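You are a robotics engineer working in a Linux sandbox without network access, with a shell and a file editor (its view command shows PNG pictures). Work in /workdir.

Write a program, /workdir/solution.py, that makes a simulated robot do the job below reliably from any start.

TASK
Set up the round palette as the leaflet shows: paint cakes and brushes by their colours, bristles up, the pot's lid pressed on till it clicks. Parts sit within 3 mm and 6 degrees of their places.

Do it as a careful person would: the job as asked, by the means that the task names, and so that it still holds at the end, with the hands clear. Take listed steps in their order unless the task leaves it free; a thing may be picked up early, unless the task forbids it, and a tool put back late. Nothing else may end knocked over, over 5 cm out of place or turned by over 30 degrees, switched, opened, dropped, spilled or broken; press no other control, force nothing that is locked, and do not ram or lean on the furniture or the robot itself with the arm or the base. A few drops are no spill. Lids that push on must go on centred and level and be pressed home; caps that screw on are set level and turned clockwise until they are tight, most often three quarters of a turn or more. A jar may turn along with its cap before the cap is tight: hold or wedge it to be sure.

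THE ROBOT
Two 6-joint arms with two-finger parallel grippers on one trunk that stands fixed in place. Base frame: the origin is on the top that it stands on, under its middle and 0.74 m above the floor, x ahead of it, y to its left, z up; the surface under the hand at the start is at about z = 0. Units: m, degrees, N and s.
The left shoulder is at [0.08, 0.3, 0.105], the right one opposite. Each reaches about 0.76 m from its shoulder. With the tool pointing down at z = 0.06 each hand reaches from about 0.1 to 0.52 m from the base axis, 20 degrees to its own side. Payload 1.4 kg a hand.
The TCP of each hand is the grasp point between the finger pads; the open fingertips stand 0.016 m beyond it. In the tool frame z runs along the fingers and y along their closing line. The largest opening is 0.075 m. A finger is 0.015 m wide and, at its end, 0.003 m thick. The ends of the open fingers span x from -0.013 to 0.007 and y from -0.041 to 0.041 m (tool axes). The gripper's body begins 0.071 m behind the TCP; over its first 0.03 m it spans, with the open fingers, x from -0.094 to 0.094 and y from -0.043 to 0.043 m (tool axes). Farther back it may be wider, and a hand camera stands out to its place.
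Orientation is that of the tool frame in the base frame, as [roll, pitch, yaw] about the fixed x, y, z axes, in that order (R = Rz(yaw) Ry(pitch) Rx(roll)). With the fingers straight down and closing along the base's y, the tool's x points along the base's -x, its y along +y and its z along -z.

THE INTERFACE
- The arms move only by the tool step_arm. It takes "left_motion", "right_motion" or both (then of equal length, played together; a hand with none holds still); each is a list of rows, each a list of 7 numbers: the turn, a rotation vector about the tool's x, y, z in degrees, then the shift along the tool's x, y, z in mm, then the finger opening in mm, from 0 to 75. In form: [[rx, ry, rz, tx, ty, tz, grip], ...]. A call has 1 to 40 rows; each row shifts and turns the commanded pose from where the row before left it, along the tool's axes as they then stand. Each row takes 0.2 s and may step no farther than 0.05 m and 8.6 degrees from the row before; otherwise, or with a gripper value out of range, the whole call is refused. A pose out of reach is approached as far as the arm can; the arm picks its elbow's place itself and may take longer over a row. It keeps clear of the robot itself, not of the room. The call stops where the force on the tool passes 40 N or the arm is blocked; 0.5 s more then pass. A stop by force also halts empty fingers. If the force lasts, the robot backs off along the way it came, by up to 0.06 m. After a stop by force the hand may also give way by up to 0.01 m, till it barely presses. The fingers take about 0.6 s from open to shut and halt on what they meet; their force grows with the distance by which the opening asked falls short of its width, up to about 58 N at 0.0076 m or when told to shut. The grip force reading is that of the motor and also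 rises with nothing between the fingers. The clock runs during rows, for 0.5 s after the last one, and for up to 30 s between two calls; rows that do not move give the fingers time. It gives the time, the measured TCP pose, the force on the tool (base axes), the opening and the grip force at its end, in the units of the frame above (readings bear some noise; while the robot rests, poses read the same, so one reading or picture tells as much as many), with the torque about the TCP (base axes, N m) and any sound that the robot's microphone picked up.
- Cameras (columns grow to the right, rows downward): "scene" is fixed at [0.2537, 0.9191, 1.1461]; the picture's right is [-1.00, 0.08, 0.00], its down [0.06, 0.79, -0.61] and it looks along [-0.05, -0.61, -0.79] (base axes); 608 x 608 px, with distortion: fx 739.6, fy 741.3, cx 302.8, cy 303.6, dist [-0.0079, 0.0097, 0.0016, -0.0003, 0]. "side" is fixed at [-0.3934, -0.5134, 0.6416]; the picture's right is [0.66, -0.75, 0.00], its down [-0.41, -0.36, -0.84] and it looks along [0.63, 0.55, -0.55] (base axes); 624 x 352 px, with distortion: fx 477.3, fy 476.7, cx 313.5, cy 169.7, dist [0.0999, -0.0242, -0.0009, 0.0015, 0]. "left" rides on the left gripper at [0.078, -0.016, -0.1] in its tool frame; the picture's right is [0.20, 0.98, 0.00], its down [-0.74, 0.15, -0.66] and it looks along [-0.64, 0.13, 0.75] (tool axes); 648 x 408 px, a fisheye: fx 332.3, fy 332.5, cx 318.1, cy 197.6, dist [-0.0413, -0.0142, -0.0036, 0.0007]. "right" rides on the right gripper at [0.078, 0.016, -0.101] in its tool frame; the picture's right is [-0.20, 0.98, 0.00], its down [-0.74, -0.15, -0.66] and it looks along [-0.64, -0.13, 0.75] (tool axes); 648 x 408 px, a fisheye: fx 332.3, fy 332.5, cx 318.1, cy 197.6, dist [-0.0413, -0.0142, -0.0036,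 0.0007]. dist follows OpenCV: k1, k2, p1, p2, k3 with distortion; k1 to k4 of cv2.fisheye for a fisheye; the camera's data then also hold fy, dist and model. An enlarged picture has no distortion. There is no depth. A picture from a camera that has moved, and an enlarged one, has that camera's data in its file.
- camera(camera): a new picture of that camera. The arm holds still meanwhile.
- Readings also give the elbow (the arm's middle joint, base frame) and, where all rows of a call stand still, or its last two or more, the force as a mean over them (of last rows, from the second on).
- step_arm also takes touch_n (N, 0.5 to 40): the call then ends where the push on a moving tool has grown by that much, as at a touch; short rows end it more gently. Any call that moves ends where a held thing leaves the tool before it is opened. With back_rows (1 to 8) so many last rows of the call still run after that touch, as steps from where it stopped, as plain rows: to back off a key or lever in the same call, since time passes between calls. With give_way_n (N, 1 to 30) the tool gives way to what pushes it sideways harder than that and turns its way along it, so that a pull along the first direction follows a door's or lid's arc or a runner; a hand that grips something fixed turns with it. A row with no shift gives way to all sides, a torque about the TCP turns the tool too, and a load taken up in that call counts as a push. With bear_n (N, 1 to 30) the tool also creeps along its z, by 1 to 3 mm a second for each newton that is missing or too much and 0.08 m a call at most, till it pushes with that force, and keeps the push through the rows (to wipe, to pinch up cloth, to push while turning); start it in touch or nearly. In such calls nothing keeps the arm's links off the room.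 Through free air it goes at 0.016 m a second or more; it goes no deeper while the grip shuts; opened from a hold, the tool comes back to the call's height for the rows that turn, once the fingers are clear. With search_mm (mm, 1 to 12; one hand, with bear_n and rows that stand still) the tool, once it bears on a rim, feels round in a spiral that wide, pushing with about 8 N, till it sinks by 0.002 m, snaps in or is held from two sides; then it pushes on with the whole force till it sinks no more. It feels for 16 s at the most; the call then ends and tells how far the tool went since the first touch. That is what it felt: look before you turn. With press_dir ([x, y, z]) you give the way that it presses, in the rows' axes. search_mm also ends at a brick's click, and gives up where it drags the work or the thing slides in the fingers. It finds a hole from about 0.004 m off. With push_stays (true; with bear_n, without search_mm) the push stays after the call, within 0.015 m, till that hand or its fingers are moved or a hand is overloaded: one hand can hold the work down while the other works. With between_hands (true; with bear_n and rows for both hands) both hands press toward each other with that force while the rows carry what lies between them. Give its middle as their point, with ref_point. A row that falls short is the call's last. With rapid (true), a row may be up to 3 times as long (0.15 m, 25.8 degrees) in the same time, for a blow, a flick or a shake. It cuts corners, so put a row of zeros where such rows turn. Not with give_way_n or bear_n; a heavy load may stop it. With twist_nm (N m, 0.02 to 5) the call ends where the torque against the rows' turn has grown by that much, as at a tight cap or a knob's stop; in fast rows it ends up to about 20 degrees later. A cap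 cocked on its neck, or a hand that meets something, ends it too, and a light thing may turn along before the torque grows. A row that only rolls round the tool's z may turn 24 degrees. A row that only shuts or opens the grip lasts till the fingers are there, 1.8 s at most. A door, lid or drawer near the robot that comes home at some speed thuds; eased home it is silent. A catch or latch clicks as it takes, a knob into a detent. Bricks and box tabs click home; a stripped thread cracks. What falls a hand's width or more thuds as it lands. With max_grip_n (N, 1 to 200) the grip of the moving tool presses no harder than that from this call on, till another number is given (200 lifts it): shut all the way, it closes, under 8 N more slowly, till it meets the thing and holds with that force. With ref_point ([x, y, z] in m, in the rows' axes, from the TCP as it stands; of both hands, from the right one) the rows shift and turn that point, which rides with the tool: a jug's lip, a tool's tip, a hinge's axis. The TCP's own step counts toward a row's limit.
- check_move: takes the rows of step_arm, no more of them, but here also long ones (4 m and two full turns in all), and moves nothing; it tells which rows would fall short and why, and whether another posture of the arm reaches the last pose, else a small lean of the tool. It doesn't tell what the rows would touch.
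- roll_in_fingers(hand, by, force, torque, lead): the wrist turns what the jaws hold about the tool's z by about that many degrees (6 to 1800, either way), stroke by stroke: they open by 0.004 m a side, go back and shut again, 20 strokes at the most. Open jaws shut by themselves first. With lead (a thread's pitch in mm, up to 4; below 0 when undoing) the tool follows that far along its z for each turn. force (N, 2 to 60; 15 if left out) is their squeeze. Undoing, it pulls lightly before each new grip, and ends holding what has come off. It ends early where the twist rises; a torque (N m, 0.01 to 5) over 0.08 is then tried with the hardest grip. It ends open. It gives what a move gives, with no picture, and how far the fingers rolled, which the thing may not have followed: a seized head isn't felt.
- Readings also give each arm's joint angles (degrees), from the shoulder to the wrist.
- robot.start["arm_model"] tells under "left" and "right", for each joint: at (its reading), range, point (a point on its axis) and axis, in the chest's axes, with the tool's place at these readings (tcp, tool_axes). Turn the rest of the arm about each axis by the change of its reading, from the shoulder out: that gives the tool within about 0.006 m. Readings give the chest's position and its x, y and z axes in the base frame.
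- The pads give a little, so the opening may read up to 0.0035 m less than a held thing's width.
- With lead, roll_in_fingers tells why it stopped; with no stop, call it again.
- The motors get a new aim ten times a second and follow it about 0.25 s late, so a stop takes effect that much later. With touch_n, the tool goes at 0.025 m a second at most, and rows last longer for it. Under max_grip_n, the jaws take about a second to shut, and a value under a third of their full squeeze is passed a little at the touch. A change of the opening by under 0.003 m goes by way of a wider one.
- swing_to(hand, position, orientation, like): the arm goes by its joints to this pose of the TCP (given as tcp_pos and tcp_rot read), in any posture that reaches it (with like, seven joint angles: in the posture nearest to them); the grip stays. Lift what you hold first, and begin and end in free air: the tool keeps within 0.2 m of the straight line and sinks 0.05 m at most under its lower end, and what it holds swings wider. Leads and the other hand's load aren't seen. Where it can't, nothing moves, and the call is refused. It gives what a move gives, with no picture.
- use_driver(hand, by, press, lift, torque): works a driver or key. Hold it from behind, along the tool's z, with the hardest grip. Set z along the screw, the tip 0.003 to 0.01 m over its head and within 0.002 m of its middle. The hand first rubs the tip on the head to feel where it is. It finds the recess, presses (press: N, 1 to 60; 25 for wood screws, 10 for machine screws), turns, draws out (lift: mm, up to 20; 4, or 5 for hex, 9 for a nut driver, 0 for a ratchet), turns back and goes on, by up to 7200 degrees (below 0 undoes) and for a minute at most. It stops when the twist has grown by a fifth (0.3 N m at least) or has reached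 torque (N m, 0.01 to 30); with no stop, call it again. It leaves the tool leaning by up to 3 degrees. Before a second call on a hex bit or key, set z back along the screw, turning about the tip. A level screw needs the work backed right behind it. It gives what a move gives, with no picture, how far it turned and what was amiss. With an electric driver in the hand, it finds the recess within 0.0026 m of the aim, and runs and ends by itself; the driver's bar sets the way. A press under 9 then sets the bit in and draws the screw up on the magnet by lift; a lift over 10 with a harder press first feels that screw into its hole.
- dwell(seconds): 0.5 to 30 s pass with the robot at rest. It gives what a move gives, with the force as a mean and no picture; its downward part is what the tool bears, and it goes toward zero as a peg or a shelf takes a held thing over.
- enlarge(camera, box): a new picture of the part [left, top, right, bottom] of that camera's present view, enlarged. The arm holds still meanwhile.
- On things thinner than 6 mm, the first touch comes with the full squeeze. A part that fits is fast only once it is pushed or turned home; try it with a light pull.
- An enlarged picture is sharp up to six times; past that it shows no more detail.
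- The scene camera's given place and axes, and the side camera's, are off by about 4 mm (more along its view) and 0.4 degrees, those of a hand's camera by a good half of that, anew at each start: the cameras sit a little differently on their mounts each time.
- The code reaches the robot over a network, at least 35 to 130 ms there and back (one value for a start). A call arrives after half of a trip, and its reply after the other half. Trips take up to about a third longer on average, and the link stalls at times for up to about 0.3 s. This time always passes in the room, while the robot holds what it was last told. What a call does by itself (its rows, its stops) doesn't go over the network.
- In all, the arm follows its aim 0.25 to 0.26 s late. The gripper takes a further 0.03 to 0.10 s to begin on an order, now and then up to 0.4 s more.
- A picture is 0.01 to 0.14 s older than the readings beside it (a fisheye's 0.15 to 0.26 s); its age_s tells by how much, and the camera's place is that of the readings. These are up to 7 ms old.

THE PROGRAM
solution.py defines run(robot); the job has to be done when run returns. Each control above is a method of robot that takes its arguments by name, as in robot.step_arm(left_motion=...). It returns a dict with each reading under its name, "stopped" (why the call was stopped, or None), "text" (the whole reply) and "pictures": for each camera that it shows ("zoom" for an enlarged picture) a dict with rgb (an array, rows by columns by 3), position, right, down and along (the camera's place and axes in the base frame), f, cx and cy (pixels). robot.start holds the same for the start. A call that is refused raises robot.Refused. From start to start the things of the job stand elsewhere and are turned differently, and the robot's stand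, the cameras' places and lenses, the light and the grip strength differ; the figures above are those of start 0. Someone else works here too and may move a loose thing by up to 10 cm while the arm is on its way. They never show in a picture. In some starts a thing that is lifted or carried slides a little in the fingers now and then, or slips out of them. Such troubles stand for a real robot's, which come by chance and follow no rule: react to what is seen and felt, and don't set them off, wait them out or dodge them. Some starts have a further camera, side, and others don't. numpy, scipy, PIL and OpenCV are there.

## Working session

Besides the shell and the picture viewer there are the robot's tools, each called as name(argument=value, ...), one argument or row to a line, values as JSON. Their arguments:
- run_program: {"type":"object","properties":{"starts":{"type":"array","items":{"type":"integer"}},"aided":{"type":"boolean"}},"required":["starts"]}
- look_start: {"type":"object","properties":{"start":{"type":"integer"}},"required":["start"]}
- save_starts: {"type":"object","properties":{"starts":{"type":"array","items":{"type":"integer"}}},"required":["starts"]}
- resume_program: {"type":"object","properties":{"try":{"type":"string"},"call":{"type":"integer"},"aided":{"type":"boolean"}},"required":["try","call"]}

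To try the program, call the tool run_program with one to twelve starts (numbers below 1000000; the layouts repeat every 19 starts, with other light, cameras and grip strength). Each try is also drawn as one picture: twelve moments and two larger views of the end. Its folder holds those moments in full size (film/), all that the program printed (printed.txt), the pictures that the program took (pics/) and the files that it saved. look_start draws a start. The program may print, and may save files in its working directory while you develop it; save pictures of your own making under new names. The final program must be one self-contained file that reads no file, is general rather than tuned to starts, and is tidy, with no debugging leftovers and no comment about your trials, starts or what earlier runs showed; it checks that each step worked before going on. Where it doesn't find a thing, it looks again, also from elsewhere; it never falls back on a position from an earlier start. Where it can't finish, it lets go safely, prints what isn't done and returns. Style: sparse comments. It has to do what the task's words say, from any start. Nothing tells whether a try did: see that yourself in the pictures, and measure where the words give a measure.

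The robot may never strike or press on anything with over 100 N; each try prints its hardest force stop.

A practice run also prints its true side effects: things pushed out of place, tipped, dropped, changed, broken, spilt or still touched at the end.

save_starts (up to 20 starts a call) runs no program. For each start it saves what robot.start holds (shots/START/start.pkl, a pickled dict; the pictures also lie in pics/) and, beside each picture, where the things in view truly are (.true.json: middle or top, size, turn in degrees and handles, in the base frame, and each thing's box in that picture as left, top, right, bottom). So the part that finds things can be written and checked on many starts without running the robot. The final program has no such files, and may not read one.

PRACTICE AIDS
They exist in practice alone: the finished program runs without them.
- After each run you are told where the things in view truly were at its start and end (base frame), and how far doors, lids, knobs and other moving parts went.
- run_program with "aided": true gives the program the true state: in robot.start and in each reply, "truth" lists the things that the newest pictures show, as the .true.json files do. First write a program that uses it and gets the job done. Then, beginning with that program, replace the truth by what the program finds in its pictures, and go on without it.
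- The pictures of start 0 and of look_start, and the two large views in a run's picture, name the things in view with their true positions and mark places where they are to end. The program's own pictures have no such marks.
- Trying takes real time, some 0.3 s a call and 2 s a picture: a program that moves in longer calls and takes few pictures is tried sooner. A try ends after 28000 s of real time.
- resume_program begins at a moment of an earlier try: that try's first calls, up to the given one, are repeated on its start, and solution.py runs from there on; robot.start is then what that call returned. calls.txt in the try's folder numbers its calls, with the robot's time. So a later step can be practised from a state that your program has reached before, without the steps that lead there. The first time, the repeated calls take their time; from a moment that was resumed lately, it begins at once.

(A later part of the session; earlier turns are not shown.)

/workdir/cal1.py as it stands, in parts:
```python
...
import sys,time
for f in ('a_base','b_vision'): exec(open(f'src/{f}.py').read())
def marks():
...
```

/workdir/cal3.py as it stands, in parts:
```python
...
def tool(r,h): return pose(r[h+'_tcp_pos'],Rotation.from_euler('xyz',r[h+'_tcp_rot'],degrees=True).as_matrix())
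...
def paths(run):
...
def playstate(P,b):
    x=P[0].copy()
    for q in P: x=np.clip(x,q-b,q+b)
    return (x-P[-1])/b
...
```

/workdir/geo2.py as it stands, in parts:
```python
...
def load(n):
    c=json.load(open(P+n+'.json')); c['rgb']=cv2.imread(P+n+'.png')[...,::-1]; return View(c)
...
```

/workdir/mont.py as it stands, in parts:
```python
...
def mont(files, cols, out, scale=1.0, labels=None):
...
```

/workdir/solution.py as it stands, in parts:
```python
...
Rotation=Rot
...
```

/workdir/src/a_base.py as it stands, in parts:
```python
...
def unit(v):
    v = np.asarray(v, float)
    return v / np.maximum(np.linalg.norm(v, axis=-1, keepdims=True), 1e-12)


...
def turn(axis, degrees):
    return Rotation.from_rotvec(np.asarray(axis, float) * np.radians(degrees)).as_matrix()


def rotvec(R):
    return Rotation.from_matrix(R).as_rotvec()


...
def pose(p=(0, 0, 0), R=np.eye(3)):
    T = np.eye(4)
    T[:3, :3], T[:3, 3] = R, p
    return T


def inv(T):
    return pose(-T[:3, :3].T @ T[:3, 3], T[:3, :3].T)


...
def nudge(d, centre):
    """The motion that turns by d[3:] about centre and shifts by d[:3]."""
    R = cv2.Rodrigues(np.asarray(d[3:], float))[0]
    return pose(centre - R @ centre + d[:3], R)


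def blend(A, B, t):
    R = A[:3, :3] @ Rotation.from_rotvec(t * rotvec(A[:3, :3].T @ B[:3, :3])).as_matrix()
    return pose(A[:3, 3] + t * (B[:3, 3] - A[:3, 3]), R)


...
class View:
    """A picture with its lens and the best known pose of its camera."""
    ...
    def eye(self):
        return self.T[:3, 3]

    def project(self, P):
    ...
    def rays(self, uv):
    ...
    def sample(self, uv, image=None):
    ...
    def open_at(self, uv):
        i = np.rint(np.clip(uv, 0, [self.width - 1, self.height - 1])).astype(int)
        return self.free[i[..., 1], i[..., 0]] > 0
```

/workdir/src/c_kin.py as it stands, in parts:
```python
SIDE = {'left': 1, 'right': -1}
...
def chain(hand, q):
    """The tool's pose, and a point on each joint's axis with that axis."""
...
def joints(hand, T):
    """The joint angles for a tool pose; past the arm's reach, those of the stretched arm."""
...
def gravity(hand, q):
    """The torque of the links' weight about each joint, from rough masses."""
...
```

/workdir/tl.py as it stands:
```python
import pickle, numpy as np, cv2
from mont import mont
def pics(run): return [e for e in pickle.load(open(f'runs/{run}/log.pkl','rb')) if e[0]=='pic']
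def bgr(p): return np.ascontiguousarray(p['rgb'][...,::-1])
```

View /workdir/runs/006_start3/film.png

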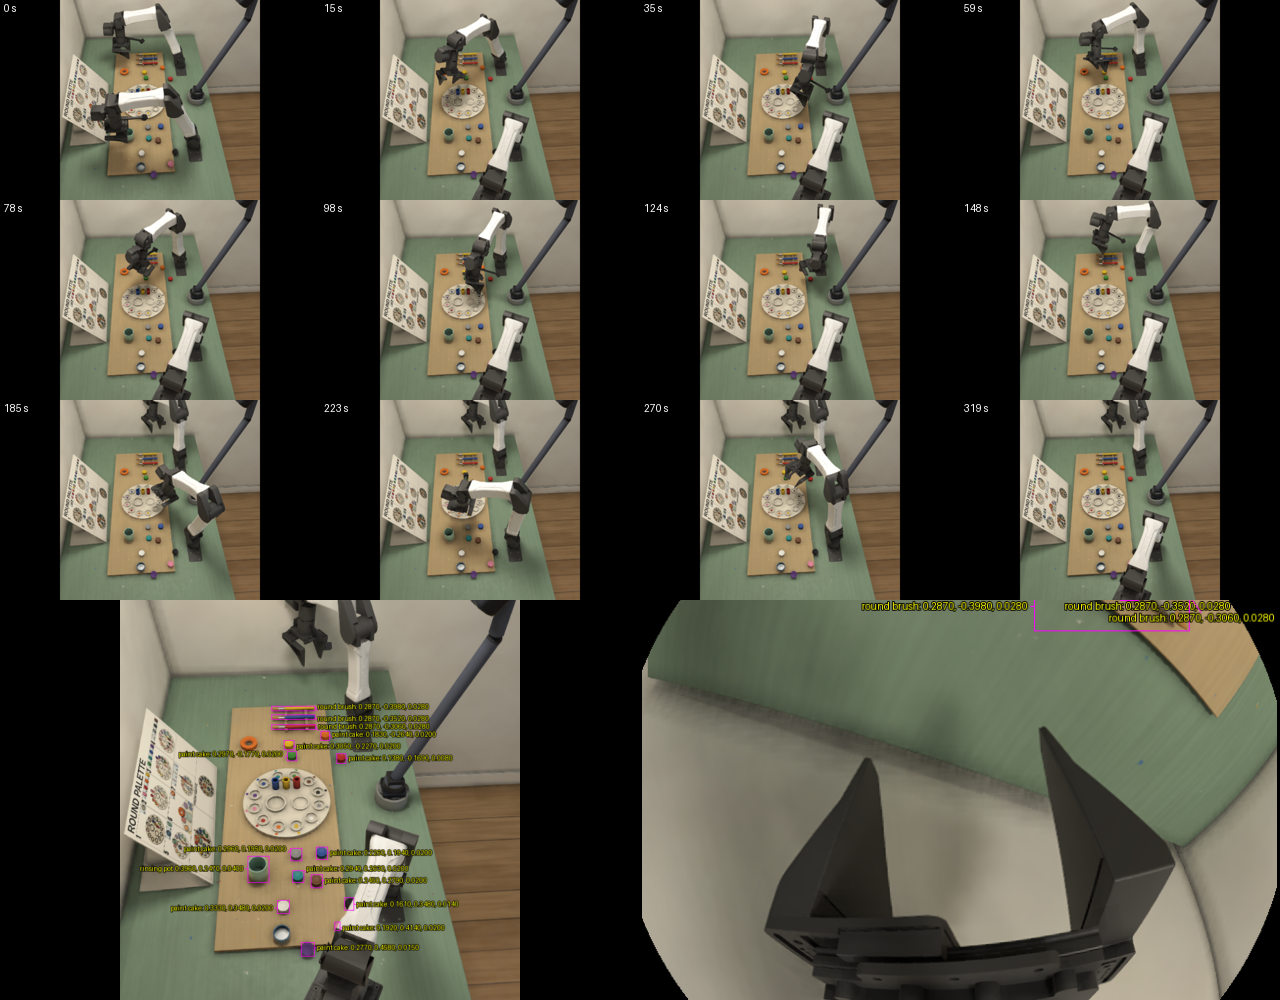

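```bash
cd /workdir && cat > cal5.py <<'E'
import pickle,sys
from cal3 import *
def fit(run,oy,extra=True,verbose=True):
    D=pickle.load(open(f'runs/{run}/cal.pkl','rb')); PP=paths(run); out={}
    for h in ('right','left'):
        d=[(x,p) for x,p in zip(D,PP) if x[0]==h and x[5]>.85]
        Q=np.array([joints(h,tool(x[2],h)) for x,p in d])
        G=np.array([gravity(h,q) for q in Q]); S=np.array([playstate(p,np.full(6,.3)) for x,p in d])
        M=[inv(tool(x[2],h))@x[3] for x,p in d]; M0=blend(M[0],M[1],.5)
        def parts(y): return pose([.313+y[0],.008+oy+y[1],.022+y[2]],turn(Z,y[3])),y[4:10],y[10:16],y[16:22],M0@nudge(np.r_[y[22:25],np.radians(y[25:28])],np.zeros(3)),y[28:34]
        def res(y):
            T0,off,sag,pl,M,gain=parts(y); o=[]
            for (x,p),q,g,s in zip(d,Q,G,S):
                A=chain(h,q+off+sag*g+pl*s+gain*(q-Q.mean(0))/50)[0]; B=T0@x[4]@inv(M)
                o.append(np.r_[(B[:3,3]-A[:3,3])*1e3,np.degrees(rotvec(B[:3,:3]@A[:3,:3].T))*4]/.5)
            return np.concatenate(o+[y/np.r_[.02,.02,.0005,3,[3]*6,[1]*6,[1]*6,[.002]*3,[.3]*3,[1 if extra else 1e-4]*6]])
        s=least_squares(res,np.zeros(34),x_scale=np.r_[[1e-3]*3,[1]*19,[1e-3]*3,[1]*9]); y=s.x
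        print(run,h,len(d),' pal',y[:3]*1e3,y[3].round(2),'off',y[4:10],'\n   sag',y[10:16],'play',y[16:22],'mount',y[22:25]*1e3,y[25:28],'gain',y[28:])
        print('   res',s.fun[:-34].reshape(-1,6).std(0)/[2,2,2,8,8,8])
        T0,off,sag,pl,M,gain=parts(y)
        E=np.array([joints(h,T0@x[4]@inv(M))-q for (x,p),q in zip(d,Q)])
        out[h]=(Q,G,S,E,y)
    return out
if __name__=='__main__':
    R={}
    for run,oy in (('006_start4',-.1),('006_start3',0),('006_start14',-.2)):
        R[run]=fit(run,oy,False)
    pickle.dump(R,open('v/cal5.pkl','wb'))
E
time python3 cal5.py
```

```text
006_start4 right 30  pal [17.67  2.76  0.3 ] 0.66 off [ 0.51 -0.18  0.23 -3.88 -0.51 -2.25] 
   sag [ 0.    0.02  0.    0.46  0.22 -0.16] play [ 0.08  0.02 -0.01 -0.05  0.04  0.01] mount [ 1.18 -2.77 -5.31] [ 0.03 -0.03 -0.15] gain [ 0. -0. -0.  0. -0.  0.]
   res [0.6  0.57 0.87 0.13 0.1  0.11]
006_start4 left 30  pal [-0.85  1.7   1.64] -0.0 off [-0.04  0.1   1.61  1.22 -1.25  0.75] 
   sag [ 0.    0.04 -0.21  0.65  0.31 -0.2 ] play [ 0.08  0.06 -0.01 -0.03 -0.05 -0.03] mount [-0.85 -2.25  1.8 ] [-0.18  0.1   0.12] gain [ 0.  0. -0.  0.  0. -0.]
   res [0.76 0.59 1.37 0.18 0.09 0.12]
006_start3 right 30  pal [13.03  3.62 -0.29] 0.64 off [ 0.58  0.18 -1.14 -2.49  0.93  3.53] 
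   sag [-0.    0.04  0.23  0.04 -0.02  0.17] play [ 0.07  0.03 -0.   -0.01  0.08  0.07] mount [-0.9   0.59 -1.17] [-0.63 -0.01  0.1 ] gain [ 0.  0.  0. -0.  0. -0.]
   res [0.7  0.68 1.52 0.18 0.09 0.17]
006_start3 left 30  pal [11.49 -0.47  0.72] -0.43 off [-0.84 -0.2   0.61 -2.04 -1.97  0.03] 
   sag [-0.    0.03 -0.09  0.37  0.26 -0.33] play [ 0.1  -0.02 -0.04 -0.02  0.04 -0.  ] mount [ 0.06 -1.    1.88] [-0.21 -0.04 -0.04] gain [ 0. -0.  0.  0.  0.  0.]
   res [0.53 0.35 0.61 0.09 0.06 0.1 ]
006_start14 right 29  pal [29.52  1.77  0.12] 0.48 off [ 0.6   0.16 -0.07 -5.74  0.31 -0.93] 
   sag [ 0.    0.04 -0.06  0.16 -0.05  1.55] play [ 0.07 -0.    0.   -0.03  0.03  0.02] mount [-0.97 -1.42 -3.37] [-0.04 -0.13 -0.06] gain [ 0.  0. -0. -0.  0. -0.]
   res [0.79 0.62 0.87 0.2  0.13 0.11]
006_start14 left 26  pal [-5.41 -1.32  0.56] 0.36 off [ 0.82 -0.38  0.93  2.62  1.44  1.42] 
   sag [-0.    0.07  0.03  0.29  0.66  0.06] play [ 0.1  -0.04 -0.03 -0.04  0.03  0.02] mount [-0.36 -0.11  1.55] [0.2  0.07 0.1 ] gain [-0.  0.  0.  0.  0. -0.]
   res [0.58 0.52 1.17 0.08 0.1  0.1 ]
real	0m12.972s
user	0m12.660s
sys	0m0.171s
```

```bash
cd /workdir && cat > cal6.py <<'E'
import pickle,sys
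from cal3 import *
def load(run,h):
    D=pickle.load(open(f'runs/{run}/cal.pkl','rb')); PP=paths(run)
    d=[(x,p) for x,p in zip(D,PP) if x[0]==h and x[5]>.88]
    Q=np.array([joints(h,tool(x[2],h)) for x,p in d])
    G=np.array([gravity(h,q) for q in Q]); S=np.array([playstate(p,np.full(6,.3)) for x,p in d])
    M=[inv(tool(x[2],h))@x[3] for x,p in d]; M0=blend(M[0],M[1],.5)
    return d,Q,G,S,M0
names=dict(pal=(6,[.03,.03,.03,1e-4,1e-4,3]),off=(6,[4]*6),sag=(6,[1]*6),play=(6,[.3]*6),mount=(6,[.002]*3+[.3]*3),gain=(6,[1e-4]*6),gs=(6,[1e-4]*6))
def fit(run,oy,h,**over):
    d,Q,G,S,M0=load(run,h); sig=np.concatenate([over.get(k,v[1]) for k,v in names.items()])
    def parts(x): return dict(zip(names,(x*sig).reshape(-1,6)))
    def errs(x):
        p=parts(x); T0=pose(np.array([.313,.008+oy,.022])+p['pal'][:3],Rotation.from_rotvec(p['pal'][3:],degrees=True).as_matrix())
        M=M0@nudge(np.r_[p['mount'][:3],np.radians(p['mount'][3:])],np.zeros(3)); o=[];E=[]
        for (x,_),q,g,s in zip(d,Q,G,S):
            qq=q+p['off']+p['sag']*g+p['play']*s+p['gain']*(q-Q.mean(0))/50+p['gs']*np.tanh(g/.1)
            A=chain(h,qq)[0]; B=T0@x[4]@inv(M)
            o.append(np.r_[(B[:3,3]-A[:3,3])*1e3,np.degrees(rotvec(B[:3,:3]@A[:3,:3].T))]); E.append(joints(h,B)-qq)
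        return np.array(o),np.array(E)
    s=least_squares(lambda x:np.r_[(errs(x)[0]*[2,2,2,8,8,8]).ravel(),x],np.zeros(len(sig)),loss='soft_l1',f_scale=2); p=parts(s.x)
    e,E=errs(s.x)
    print(run,h,'res',e.std(0),'cost %.0f'%s.cost); p['pal'][:3]*=1e3; p['mount'][:3]*=1e3
    print('    ',' '.join(f'{k} {v}' for k,v in p.items() if np.abs(v).max()>.01))
    return Q,G,S,e,E
if __name__=='__main__':
    R={}
    for run,oy in (('006_start4',-.1),('006_start3',0),('006_start14',-.2)):
        for h in SIDE: R[run,h]=fit(run,oy,h,**eval(sys.argv[1]))
    pickle.dump(R,open('v/cal6.pkl','wb'))
E
time python3 cal6.py "{}"; python3 cal6.py "dict(gain=[1]*6,gs=[.5]*6,pal=[.03]*3+[1,1,3])"
```

```text
006_start4 left res [0.57 0.67 1.38 0.18 0.09 0.12] cost 163
     pal [ 0.44  2.64  6.28 -0.    0.    0.14] off [ 0.15  0.19 -0.24  2.27 -1.28  0.79] sag [-0.    0.04 -0.05  0.34  0.21 -0.16] play [ 0.09  0.09  0.01 -0.01 -0.04 -0.04] mount [-0.75 -1.75  1.45 -0.17  0.08  0.11]
006_start4 right res [0.6  0.57 0.88 0.12 0.11 0.1 ] cost 113
     pal [18.57  1.45  1.1   0.    0.    0.4 ] off [ 0.26 -0.17  0.12 -3.74 -0.49 -2.25] sag [ 0.    0.02 -0.    0.4   0.2  -0.14] play [ 0.08  0.03 -0.02 -0.05  0.04  0.01] mount [ 1.18 -2.6  -5.46  0.03 -0.03 -0.13]
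006_start3 left res [0.5  0.34 0.62 0.09 0.07 0.1 ] cost 60
     pal [11.59  0.21  2.7  -0.    0.   -0.34] off [-0.76 -0.25  0.5  -1.72 -1.98  0.03] sag [ 0.    0.03 -0.12  0.31  0.24 -0.33] play [ 0.11 -0.02 -0.03 -0.01  0.03  0.  ] mount [ 0.11 -0.54  1.33 -0.21 -0.04 -0.04]
006_start3 right res [0.75 0.64 1.54 0.19 0.08 0.17] cost 192
     pal [13.9   3.07 -1.72  0.    0.    0.5 ] off [ 0.46  0.12 -1.11 -2.75  0.98  3.57] sag [ 0.    0.05  0.27  0.11 -0.03  0.2 ] play [ 0.07  0.05  0.01 -0.01  0.08  0.06] mount [-0.93  0.29 -0.85 -0.64  0.02  0.1 ]
006_start14 left res [0.56 0.46 1.02 0.08 0.09 0.1 ] cost 81
     pal [-7.03 -1.46  3.5  -0.    0.    0.25] off [ 0.65 -0.34  0.52  3.22  1.42  1.4 ] sag [-0.    0.06  0.01  0.19  0.58  0.05] play [ 0.09 -0.06 -0.03 -0.02  0.03  0.02] mount [-0.28 -0.15  0.71  0.13  0.1   0.12]
006_start14 right res [0.88 0.57 0.88 0.2  0.12 0.11] cost 135
     pal [28.    4.55 -0.21  0.    0.    1.09] off [ 1.19  0.01  0.34 -5.85  0.32 -0.94] sag [-0.    0.05 -0.1   0.2   0.01  1.45] play [ 0.08  0.01  0.   -0.01  0.03  0.02] mount [-0.97 -1.29 -3.36 -0.02 -0.12 -0.05]
006_start4 left res [0.28 0.26 0.32 0.04 0.05 0.07] cost 24
     pal [-4.27  1.92  0.81 -0.01  1.09  0.14] off [ 0.08  0.42  0.1   1.92 -0.56  0.45] sag [ 0.    0.05 -0.    0.15  0.33  0.03] play [0.1  0.02 0.01 0.01 0.   0.02] mount [-0.47 -1.37  1.34 -0.09  0.07  0.1 ] gain [-0.04 -0.05  0.06 -0.04 -0.02  0.  ] gs [0.   0.01 0.   0.15 0.11 0.08]
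006_start4 right res [0.28 0.31 0.25 0.06 0.05 0.07] cost 28
     pal [16.06  2.4  -1.47  0.28  0.63  0.29] off [ 0.25 -0.21  0.61 -3.99 -0.91 -1.99] sag [-0.    0.05 -0.02  0.25  0.1   0.01] play [ 0.12  0.02  0.    0.01  0.04 -0.02] mount [ 0.81 -2.28 -5.53  0.06 -0.02 -0.1 ] gain [ 0.07 -0.06  0.07  0.2  -0.29 -0.03] gs [-0.   -0.    0.01  0.11  0.01  0.04]
006_start3 left res [0.3  0.24 0.19 0.05 0.06 0.06] cost 20
     pal [10.12  0.14  1.43 -0.07  0.5  -0.19] off [-0.67 -0.43 -0.07 -1.56 -1.66 -0.15] sag [ 0.    0.09 -0.03  0.16  0.1  -0.01] play [0.1  0.01 0.   0.01 0.05 0.01] mount [ 0.22 -0.75  1.44 -0.17 -0.04 -0.05] gain [ 0.06 -0.28  0.07 -0.02  0.23  0.  ] gs [ 0.   -0.01 -0.    0.12  0.21 -0.04]
006_start3 right res [0.38 0.37 0.3  0.04 0.06 0.09] cost 36
     pal [10.78  3.46 -4.47  0.2   0.99  0.25] off [ 0.26  0.52 -0.   -2.78  0.32  3.94] sag [ 0.    0.02  0.08  0.35  0.58 -0.01] play [ 0.08  0.03  0.   -0.01  0.05 -0.  ] mount [-1.04  0.08 -0.88 -0.52  0.08  0.16] gain [ 0.09  0.32  0.22  0.24  0.14 -0.04] gs [-0.    0.01 -0.    0.05  0.07 -0.02]
006_start14 left res [0.45 0.42 0.4  0.06 0.05 0.08] cost 35
     pal [-8.11 -2.52  3.25 -0.18  0.53  0.39] off [ 0.73 -0.37  0.28  3.09  1.83  1.19] sag [ 0.    0.1  -0.01  0.36 -0.19 -0.04] play [ 0.1   0.01  0.01 -0.01  0.02  0.01] mount [-0.14 -0.31  0.83  0.07  0.06  0.07] gain [ 0.05 -0.05  0.39  0.34 -0.16 -0.04] gs [-0.   -0.01  0.    0.25  0.14 -0.1 ]
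006_start14 right res [0.46 0.37 0.26 0.12 0.06 0.07] cost 45
     pal [27.16  2.01 -2.04  0.41  0.6   0.15] off [ 0.32 -0.36 -0.33 -5.62 -0.16 -0.7 ] sag [-0.    0.04  0.03 -0.07 -0.01  0.16] play [ 0.08 -0.   -0.01 -0.01  0.01  0.01] mount [-1.08 -1.6  -3.   -0.02 -0.07 -0.01] gain [ 0.15 -0.02 -0.04 -0.15 -0.12  0.  ] gs [ 0.    0.57 -0.01  0.11  0.08  0.43]
real	0m28.937s
user	0m35.290s
sys	0m0.349s
```

```bash
cd /workdir
cat > /tmp/a.py <<'E'
import pickle,numpy as np,cv2,sys
sys.path.insert(0,'.')
from mont import mont
ims=[]
for k in (1,5,9,13,14,17):
    s=pickle.load(open(f'shots/{k}/start.pkl','rb')); p=s['pictures']['scene']; print(k,np.round(p['position'],2),p['rgb'].shape,[ (c,np.round(q['position'],2)) for c,q in s['pictures'].items() if c=='side'])
    im=np.ascontiguousarray(p['rgb'][...,::-1]); ims.append(cv2.resize(im,(520,int(520*im.shape[0]/im.shape[1]))))
mont(ims,3,'v/a.png',1)
E
python3 /tmp/a.py; cat mont.py
```

```text
1 [-0.17 -0.69  0.85] (608, 608, 3) [('side', array([-0.3 ,  0.55,  0.53]))]
5 [0.62 1.27 1.01] (608, 608, 3) [('side', array([-0.28,  0.75,  0.92]))]
9 [-0.11  0.65  0.79] (608, 608, 3) [('side', array([-0.04,  1.23,  0.6 ]))]
13 [-0.11  0.91  0.82] (608, 608, 3) [('side', array([-0.49,  1.33,  0.5 ]))]
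14 [-0.05  0.29  0.95] (608, 608, 3) [('side', array([0.17, 0.76, 0.39]))]
17 [-0.03  0.87  1.03] (608, 608, 3) [('side', array([0.14, 0.85, 0.32]))]
import sys, cv2, numpy as np
def mont(files, cols, out, scale=1.0, labels=None):
    ims=[cv2.imread(f) if isinstance(f,str) else f for f in files]
    ims=[cv2.resize(i,None,fx=scale,fy=scale,interpolation=cv2.INTER_CUBIC if scale>1 else cv2.INTER_AREA) for i in ims]
    h=max(i.shape[0] for i in ims); w=max(i.shape[1] for i in ims)
    rows=(len(ims)+cols-1)//cols
    M=np.zeros((rows*h,cols*w,3),np.uint8)
    for k,i in enumerate(ims):
        r,c=divmod(k,cols); M[r*h:r*h+i.shape[0],c*w:c*w+i.shape[1]]=i
        t=labels[k] if labels else (files[k][-28:] if isinstance(files[k],str) else str(k))
        cv2.putText(M,t,(c*w+3,r*h+14),0,0.45,(0,255,255),1)
    cv2.imwrite(out,M)
if __name__=='__main__':
    mont(sys.argv[4:],int(sys.argv[2]),sys.argv[1],float(sys.argv[3]))
```

View /workdir/v/a.png

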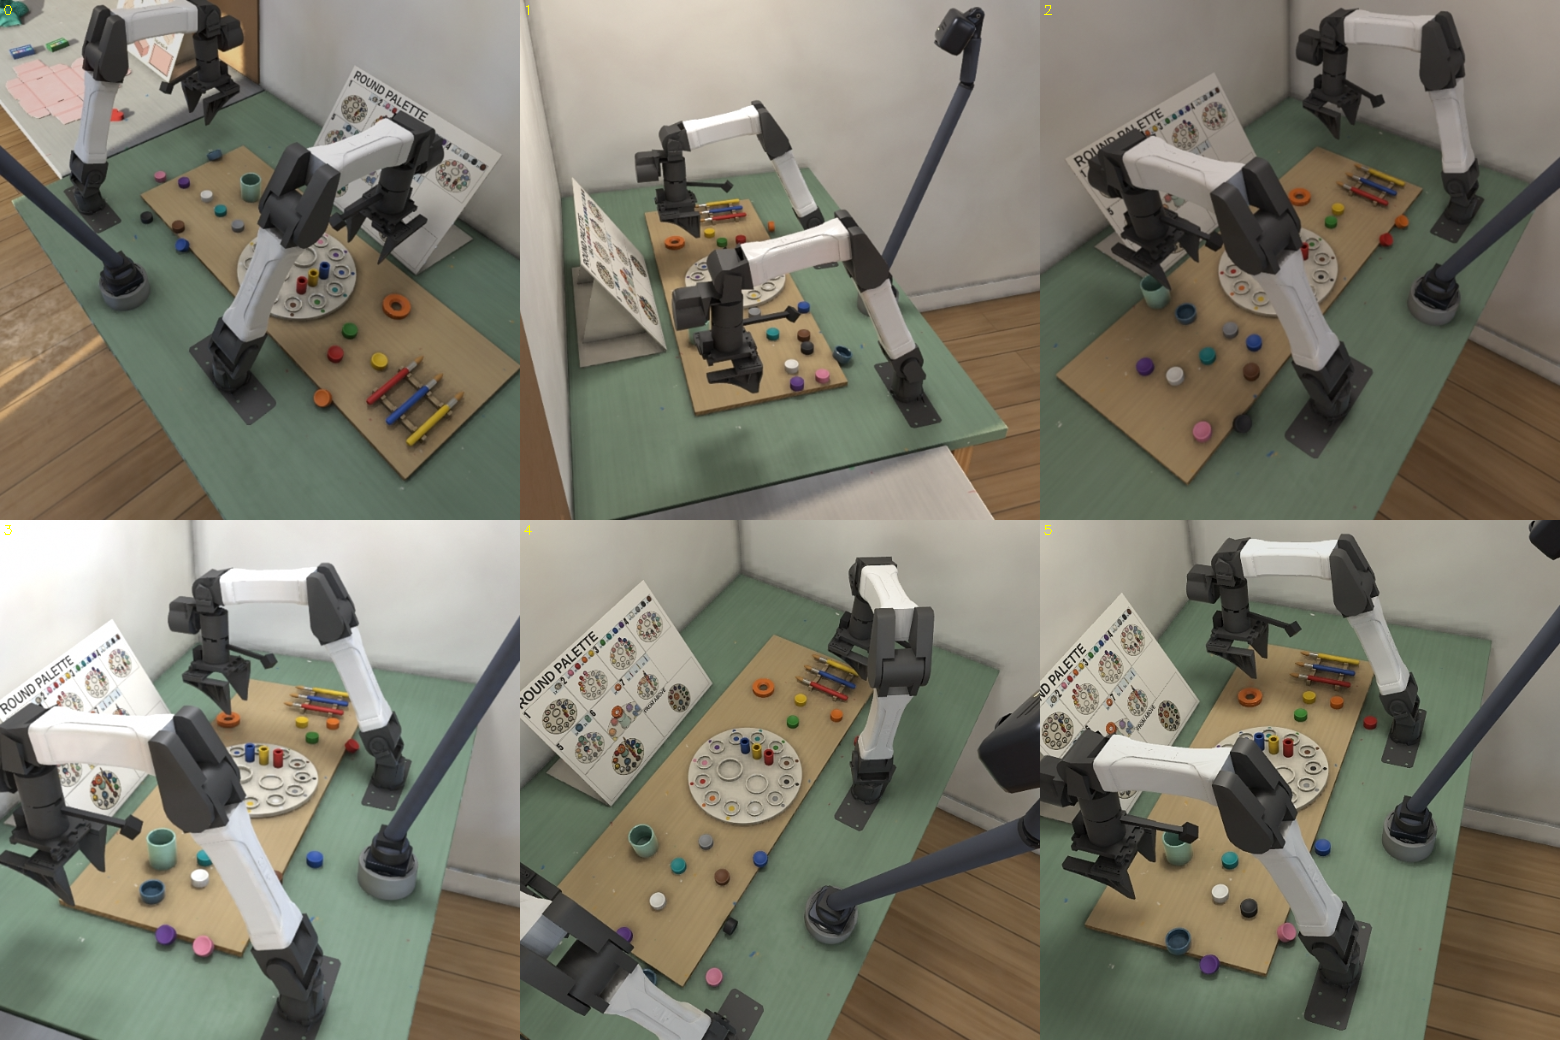

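```bash
cd /workdir && cat > geo5.py <<'E'
from tl import *
import sys
for f in ('a_base','b_vision','c_kin'): exec(open(f'src/{f}.py').read())
def views(run):
    D=pickle.load(open(f'runs/{run}/cal.pkl','rb')); E=[e for e in pics(run) if e[3]=='cal']; out=[]
    for e,d in zip(E,D):
        if d[5]<.88: continue
        v=View(e[4]); v.T=d[4]; v.hand=e[1]; v.read=e[5]; v.truth=e[6]
        dark=((v.smooth.max(2)<75)&(np.ptp(v.smooth,axis=2)<16)).astype(np.uint8); dark=cv2.morphologyEx(dark,cv2.MORPH_CLOSE,np.ones((9,9),np.uint8))
        n,lab=cv2.connectedComponents(dark); v.free[cv2.dilate((lab==lab[400,320]).astype(np.uint8),np.ones((9,9),np.uint8))>0]=0
        out.append(v)
    return out
def ortho(V,O,A,B,na,nb):
    P=np.array(O)+np.arange(na)[None,:,None]*np.array(A)+np.arange(nb)[:,None,None]*np.array(B); S=[]
    for v in V:
        uv=v.project(P); ok=v.open_at(uv)&((P-v.eye)@v.T[:3,2]>.02); c=v.sample(uv,v.rgb.astype(np.float32)).astype(np.float16); c[~ok]=np.nan; S.append(c)
    import warnings; warnings.simplefilter('ignore')
    return np.ascontiguousarray(np.nan_to_num(np.nanmedian(np.array(S),0)).astype(np.uint8)[...,::-1])
if __name__=='__main__':
    V=views('006_start4')[::2]; s=.001
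    im=ortho(V,[.5,.7,-.016],[0,-s,0],[-s,0,0],1400,900)
    for y in range(-7,8):
        cv2.line(im,(700-y*100,0),(700-y*100,899),(255,255,0),1); cv2.putText(im,'%.1f'%(y/10),(703-y*100,12),0,.4,(0,255,255),1)
    for x in range(-4,6):
        cv2.line(im,(0,500-x*100),(1399,500-x*100),(255,255,0),1); cv2.putText(im,'%.1f'%(x/10),(3,497-x*100),0,.4,(0,255,255),1)
    cv2.imwrite('v/a.png',im)
E
time python3 geo5.py
```

```text
real	0m18.883s
user	0m15.900s
sys	0m3.036s
```

View /workdir/v/a.png

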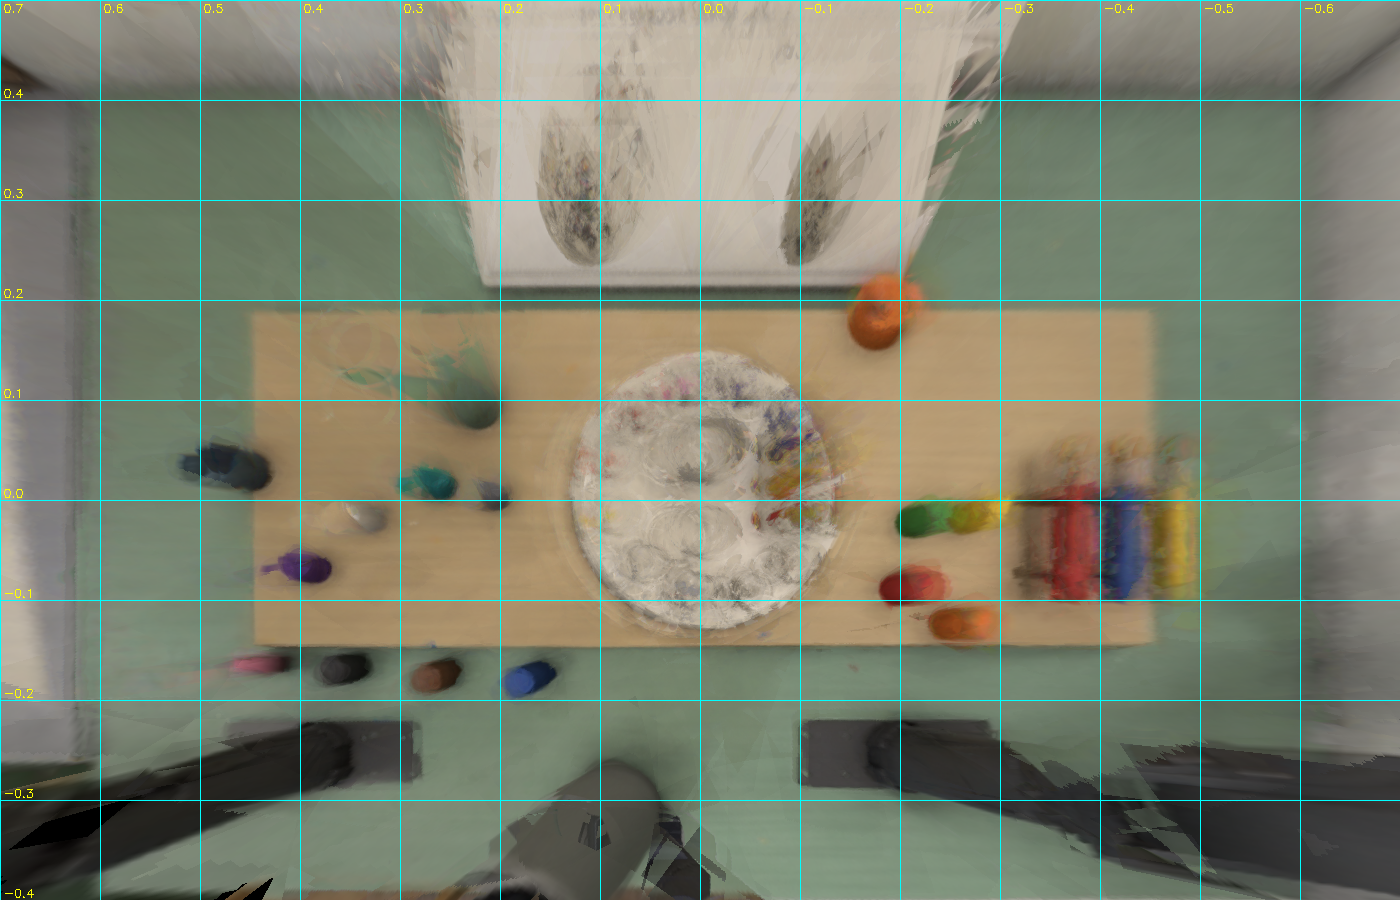

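```bash
cd /workdir && cat > /tmp/a.py <<'E'
import sys; sys.path.insert(0,'.')
from geo5 import *
np.set_printoptions(precision=4,suppress=True)
for run in ('006_start4','006_start3','006_start14'):
    V=views(run)
    out=[]
    for nm,O,A,B in (('far',[.16,-.3,-.01],[.0005,0,0],[0,.02,0]),('near',[-.165,-.3,-.01],[.0005,0,0],[0,.02,0]),('left',[-.1,.42,-.01],[0,.0005,0],[.008,0,0]),('right',[-.1,-.47,-.01],[0,.0005,0],[.008,0,0])):
        im=ortho(V,O,A,B,100,31).astype(float); g=(im[...,2]-im[...,1])/(im.sum(2)+1); p=np.median(g,0); d=np.abs(p[4:]-p[:-4]); k=d.argmax()+2
        out.append((nm,round(float((np.array(O)+k*np.array(A))@unit(A)),4)))
    print(run,out)
# leaflet top corners
for k,uv,y in ((0,(25,157),-.205+.008),(5,(573*608/520-520*608/520,178*608/520),-.205-.192),(13,(113*608/520,(620-520)*608/520),-.205-.192),(1,(355*608/520,67*608/520),.205-.192),(1,(502*608/520,153*608/520),-.205-.192),(14,((643-520)*608/520,(581-520)*608/520),-.205-.192)):
    v=View(pickle.load(open(f'shots/{k}/start.pkl','rb'))['pictures']['scene']); d=v.rays(np.array(uv,float)); print(k,v.eye+d*(y-v.eye[1])/d[1])
V=views('006_start14'); V=[v for v in V if v.eye[1]<-.05]
ims=[ortho(V,[.08,-.25,z],[0,-.0004,0],[-.0004,0,0],500,520) for z in (-.004,.006)]
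for im in ims:
    for i in range(0,520,50): cv2.line(im,(0,i),(8,i),(255,255,0)); cv2.putText(im,'%.2f'%(.08-i*.0004),(9,i+4),0,.35,(0,0,0)); cv2.line(im,(i,510),(i,519),(255,255,0)); cv2.putText(im,'%.2f'%(-.25-i*.0004),(i-14,506),0,.35,(0,0,0))
mont(ims,2,'v/a.png'); print(len(V))
E
time python3 /tmp/a.py
```

```text
006_start4 [('far', 0.2045), ('near', -0.147), ('left', 0.4365), ('right', -0.441)]
006_start3 [('far', 0.203), ('near', -0.144), ('left', 0.4395), ('right', -0.4395)]
006_start14 [('far', 0.182), ('near', -0.1475), ('left', 0.4375), ('right', -0.456)]
0 [ 0.6973 -0.197   0.2065]
5 [ 0.6846 -0.397   0.2605]
13 [ 0.7343 -0.397   0.2215]
1 [0.6627 0.013  0.2796]
1 [ 0.6083 -0.397   0.3104]
14 [ 0.7103 -0.397   0.2452]
10
real	0m17.170s
user	0m16.575s
sys	0m0.832s
```

View /workdir/v/a.png

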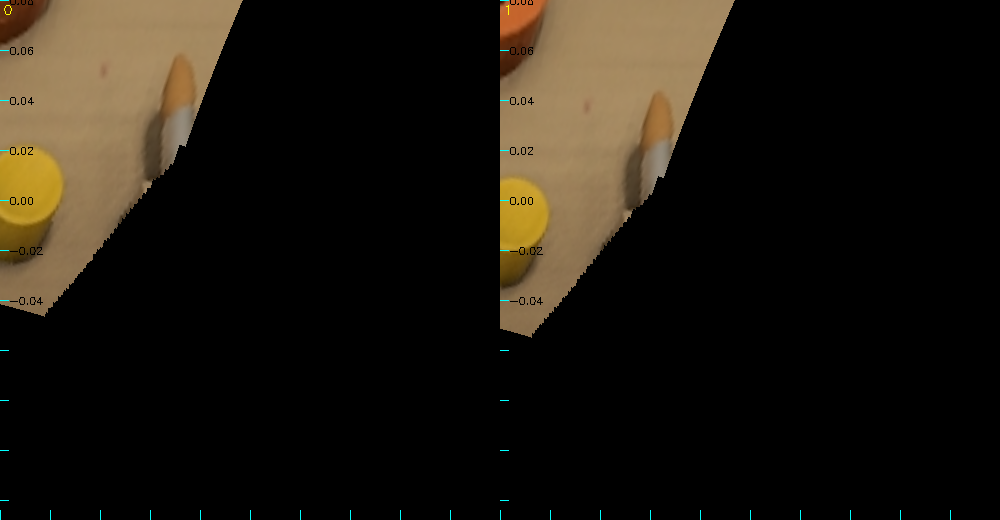

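```bash
cd /workdir && cat fing.py && python3 - <<'E'
from tl import *
for run in ('005_start4','003_start2','002_start2'):
    try: print(run,[(e[1],e[2] and [int(b) for b in e[2]],e[3],round(e[5][('left' if e[1]=='left' else 'right')+'_gripper_width'],3)) for e in pics(run) if e[3]!='hyst'])
    except Exception as x: print(run,x)
E
```

```text
from tl import *
exec(open('src/a_base.py').read())
a=[e for e in pics('005_start4') if e[3]=='finger']
def tool(r,h): return pose(r[h+'_tcp_pos'],Rotation.from_euler('xyz',r[h+'_tcp_rot'],degrees=True).as_matrix())
ims=[]
for e,sg in ((a[0],-1),(a[0],1)):
    v=View(e[4]); v.T=inv(tool(e[5],'right'))@v.T; print(v.T.round(4))
    xs=np.arange(-.10,.03,.0002); zs=np.arange(-.08,.03,.0002); G=np.stack(np.meshgrid(xs,zs),-1)
    P=np.stack([G[...,0],0*G[...,0]+sg*.0375,G[...,1]],-1)
    im=(255*(v.sample(v.project(P),v.rgb.astype(np.float32))/255)**.6).astype(np.uint8)[...,::-1].copy()
    for x in np.arange(-.1,.03,.01): cv2.line(im,(int((x+.1)/.0002+.5),0),(int((x+.1)/.0002+.5),999),(0,0,255) if abs(x)<1e-6 else (255,200,0),1); cv2.putText(im,'%d'%round(x*1e3),(int((x+.1)/.0002),540),0,.4,(0,0,255))
    for z in np.arange(-.08,.03,.01): cv2.line(im,(0,int((z+.08)/.0002+.5)),(999,int((z+.08)/.0002+.5)),(0,0,255) if abs(z)<1e-6 else (255,200,0),1); cv2.putText(im,'%d'%round(z*1e3),(0,int((z+.08)/.0002)),0,.4,(0,0,255))
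    ims.append(im)
e=a[4]; v=View(e[4]); v.T=inv(tool(e[5],'right'))@v.T
ys=np.arange(-.065,.065,.0002); G=np.stack(np.meshgrid(ys,zs),-1); P=np.stack([.004+(.016-G[...,1])*.1,G[...,0],G[...,1]],-1)
im=(255*(v.sample(v.project(P),v.rgb.astype(np.float32))/255)**.6).astype(np.uint8)[...,::-1].copy()
for x in np.arange(-.06,.07,.01): cv2.line(im,(int((x+.065)/.0002+.5),0),(int((x+.065)/.0002+.5),999),(0,0,255) if abs(x)<1e-6 else (255,200,0),1)
for z in np.arange(-.08,.03,.01): cv2.line(im,(0,int((z+.08)/.0002+.5)),(999,int((z+.08)/.0002+.5)),(0,0,255) if abs(z)<1e-6 else (255,200,0),1)
mont(ims+[im],3,'v/a.png')
005_start4 [('right', None, 'cal', 0.075), ('right', None, 'cal', 0.075), ('right', None, 'cal', 0.075), ('right', None, 'cal', 0.075), ('right', None, 'cal', 0.075), ('right', None, 'cal', 0.075), ('right', None, 'cal', 0.075), ('right', None, 'cal', 0.075), ('right', None, 'cal', 0.075), ('right', None, 'cal', 0.075), ('right', None, 'cal', 0.075), ('right', None, 'cal', 0.075), ('right', None, 'cal', 0.075), ('right', None, 'cal', 0.075), ('right', None, 'cal', 0.075), ('right', None, 'cal', 0.075), ('right', None, 'cal', 0.075), ('right', None, 'cal', 0.075), ('right', None, 'cal', 0.075), ('right', None, 'cal', 0.075), ('right', None, 'cal', 0.075), ('right', None, 'cal', 0.075), ('right', None, 'cal', 0.075), ('right', None, 'cal', 0.075), ('right', None, 'cal', 0.075), ('right', None, 'cal', 0.075), ('right', None, 'cal', 0.075), ('right', None, 'cal', 0.075), ('right', None, 'cal', 0.075), ('right', None, 'cal', 0.075), ('right', None, 'cal', 0.075), ('right', None, 'cal', 0.075), ('right', None, 'cal', 0.075), ('right', None, 'cal', 0.075), ('right', None, 'cal', 0.075), ('right', None, 'cal', 0.075), ('right', None, 'cal', 0.075), ('right', None, 'cal',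 0.075), ('right', None, 'cal', 0.075), ('right', None, 'cal', 0.075), ('right', None, 'cal', 0.075), ('right', None, 'cal', 0.075), ('right', None, 'cal', 0.075), ('right', None, 'cal', 0.075), ('right', None, 'cal', 0.075), ('right', [190, 80, 470, 360], 'finger', 0.075), ('right', [190, 80, 470, 360], 'finger', 0.055), ('right', [190, 80, 470, 360], 'finger', 0.03), ('right', [190, 80, 470, 360], 'finger', 0.012), ('right', [190, 80, 470, 360], 'finger', 0.0), ('scene', [283, 216, 433, 366], 'fingerscene', 0.03), ('side', [250, 88, 370, 208], 'fingerside', 0.03), ('scene', [283, 216, 433, 366], 'fingerscene', 0.03), ('side', [250, 88, 370, 208], 'fingerside', 0.03), ('scene', [283, 216, 433, 366], 'fingerscene', 0.03), ('side', [250, 88, 370, 208], 'fingerside', 0.03), ('scene', [283, 216, 433, 366], 'fingerscene', 0.03), ('side', [250, 88, 370, 208], 'fingerside', 0.03)]
003_start2 [Errno 2] No such file or directory: 'runs/003_start2/log.pkl'
002_start2 [Errno 2] No such file or directory: 'runs/002_start2/log.pkl'
```

```bash
cd /workdir && python3 - <<'E'
from tl import *
a=pics('005_start4')
g=lambda e:(255*(bgr(e[4])/255)**.65).astype(np.uint8)
f=[e for e in a if e[3]=='finger']; s=[e for e in a if e[3] in('fingerscene',)]
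mont([g(f[0]),g(f[2]),g(f[4])]+[g(e) for e in s[:3]],3,'v/a.png',.8)
E
```

```text
(no output)
```

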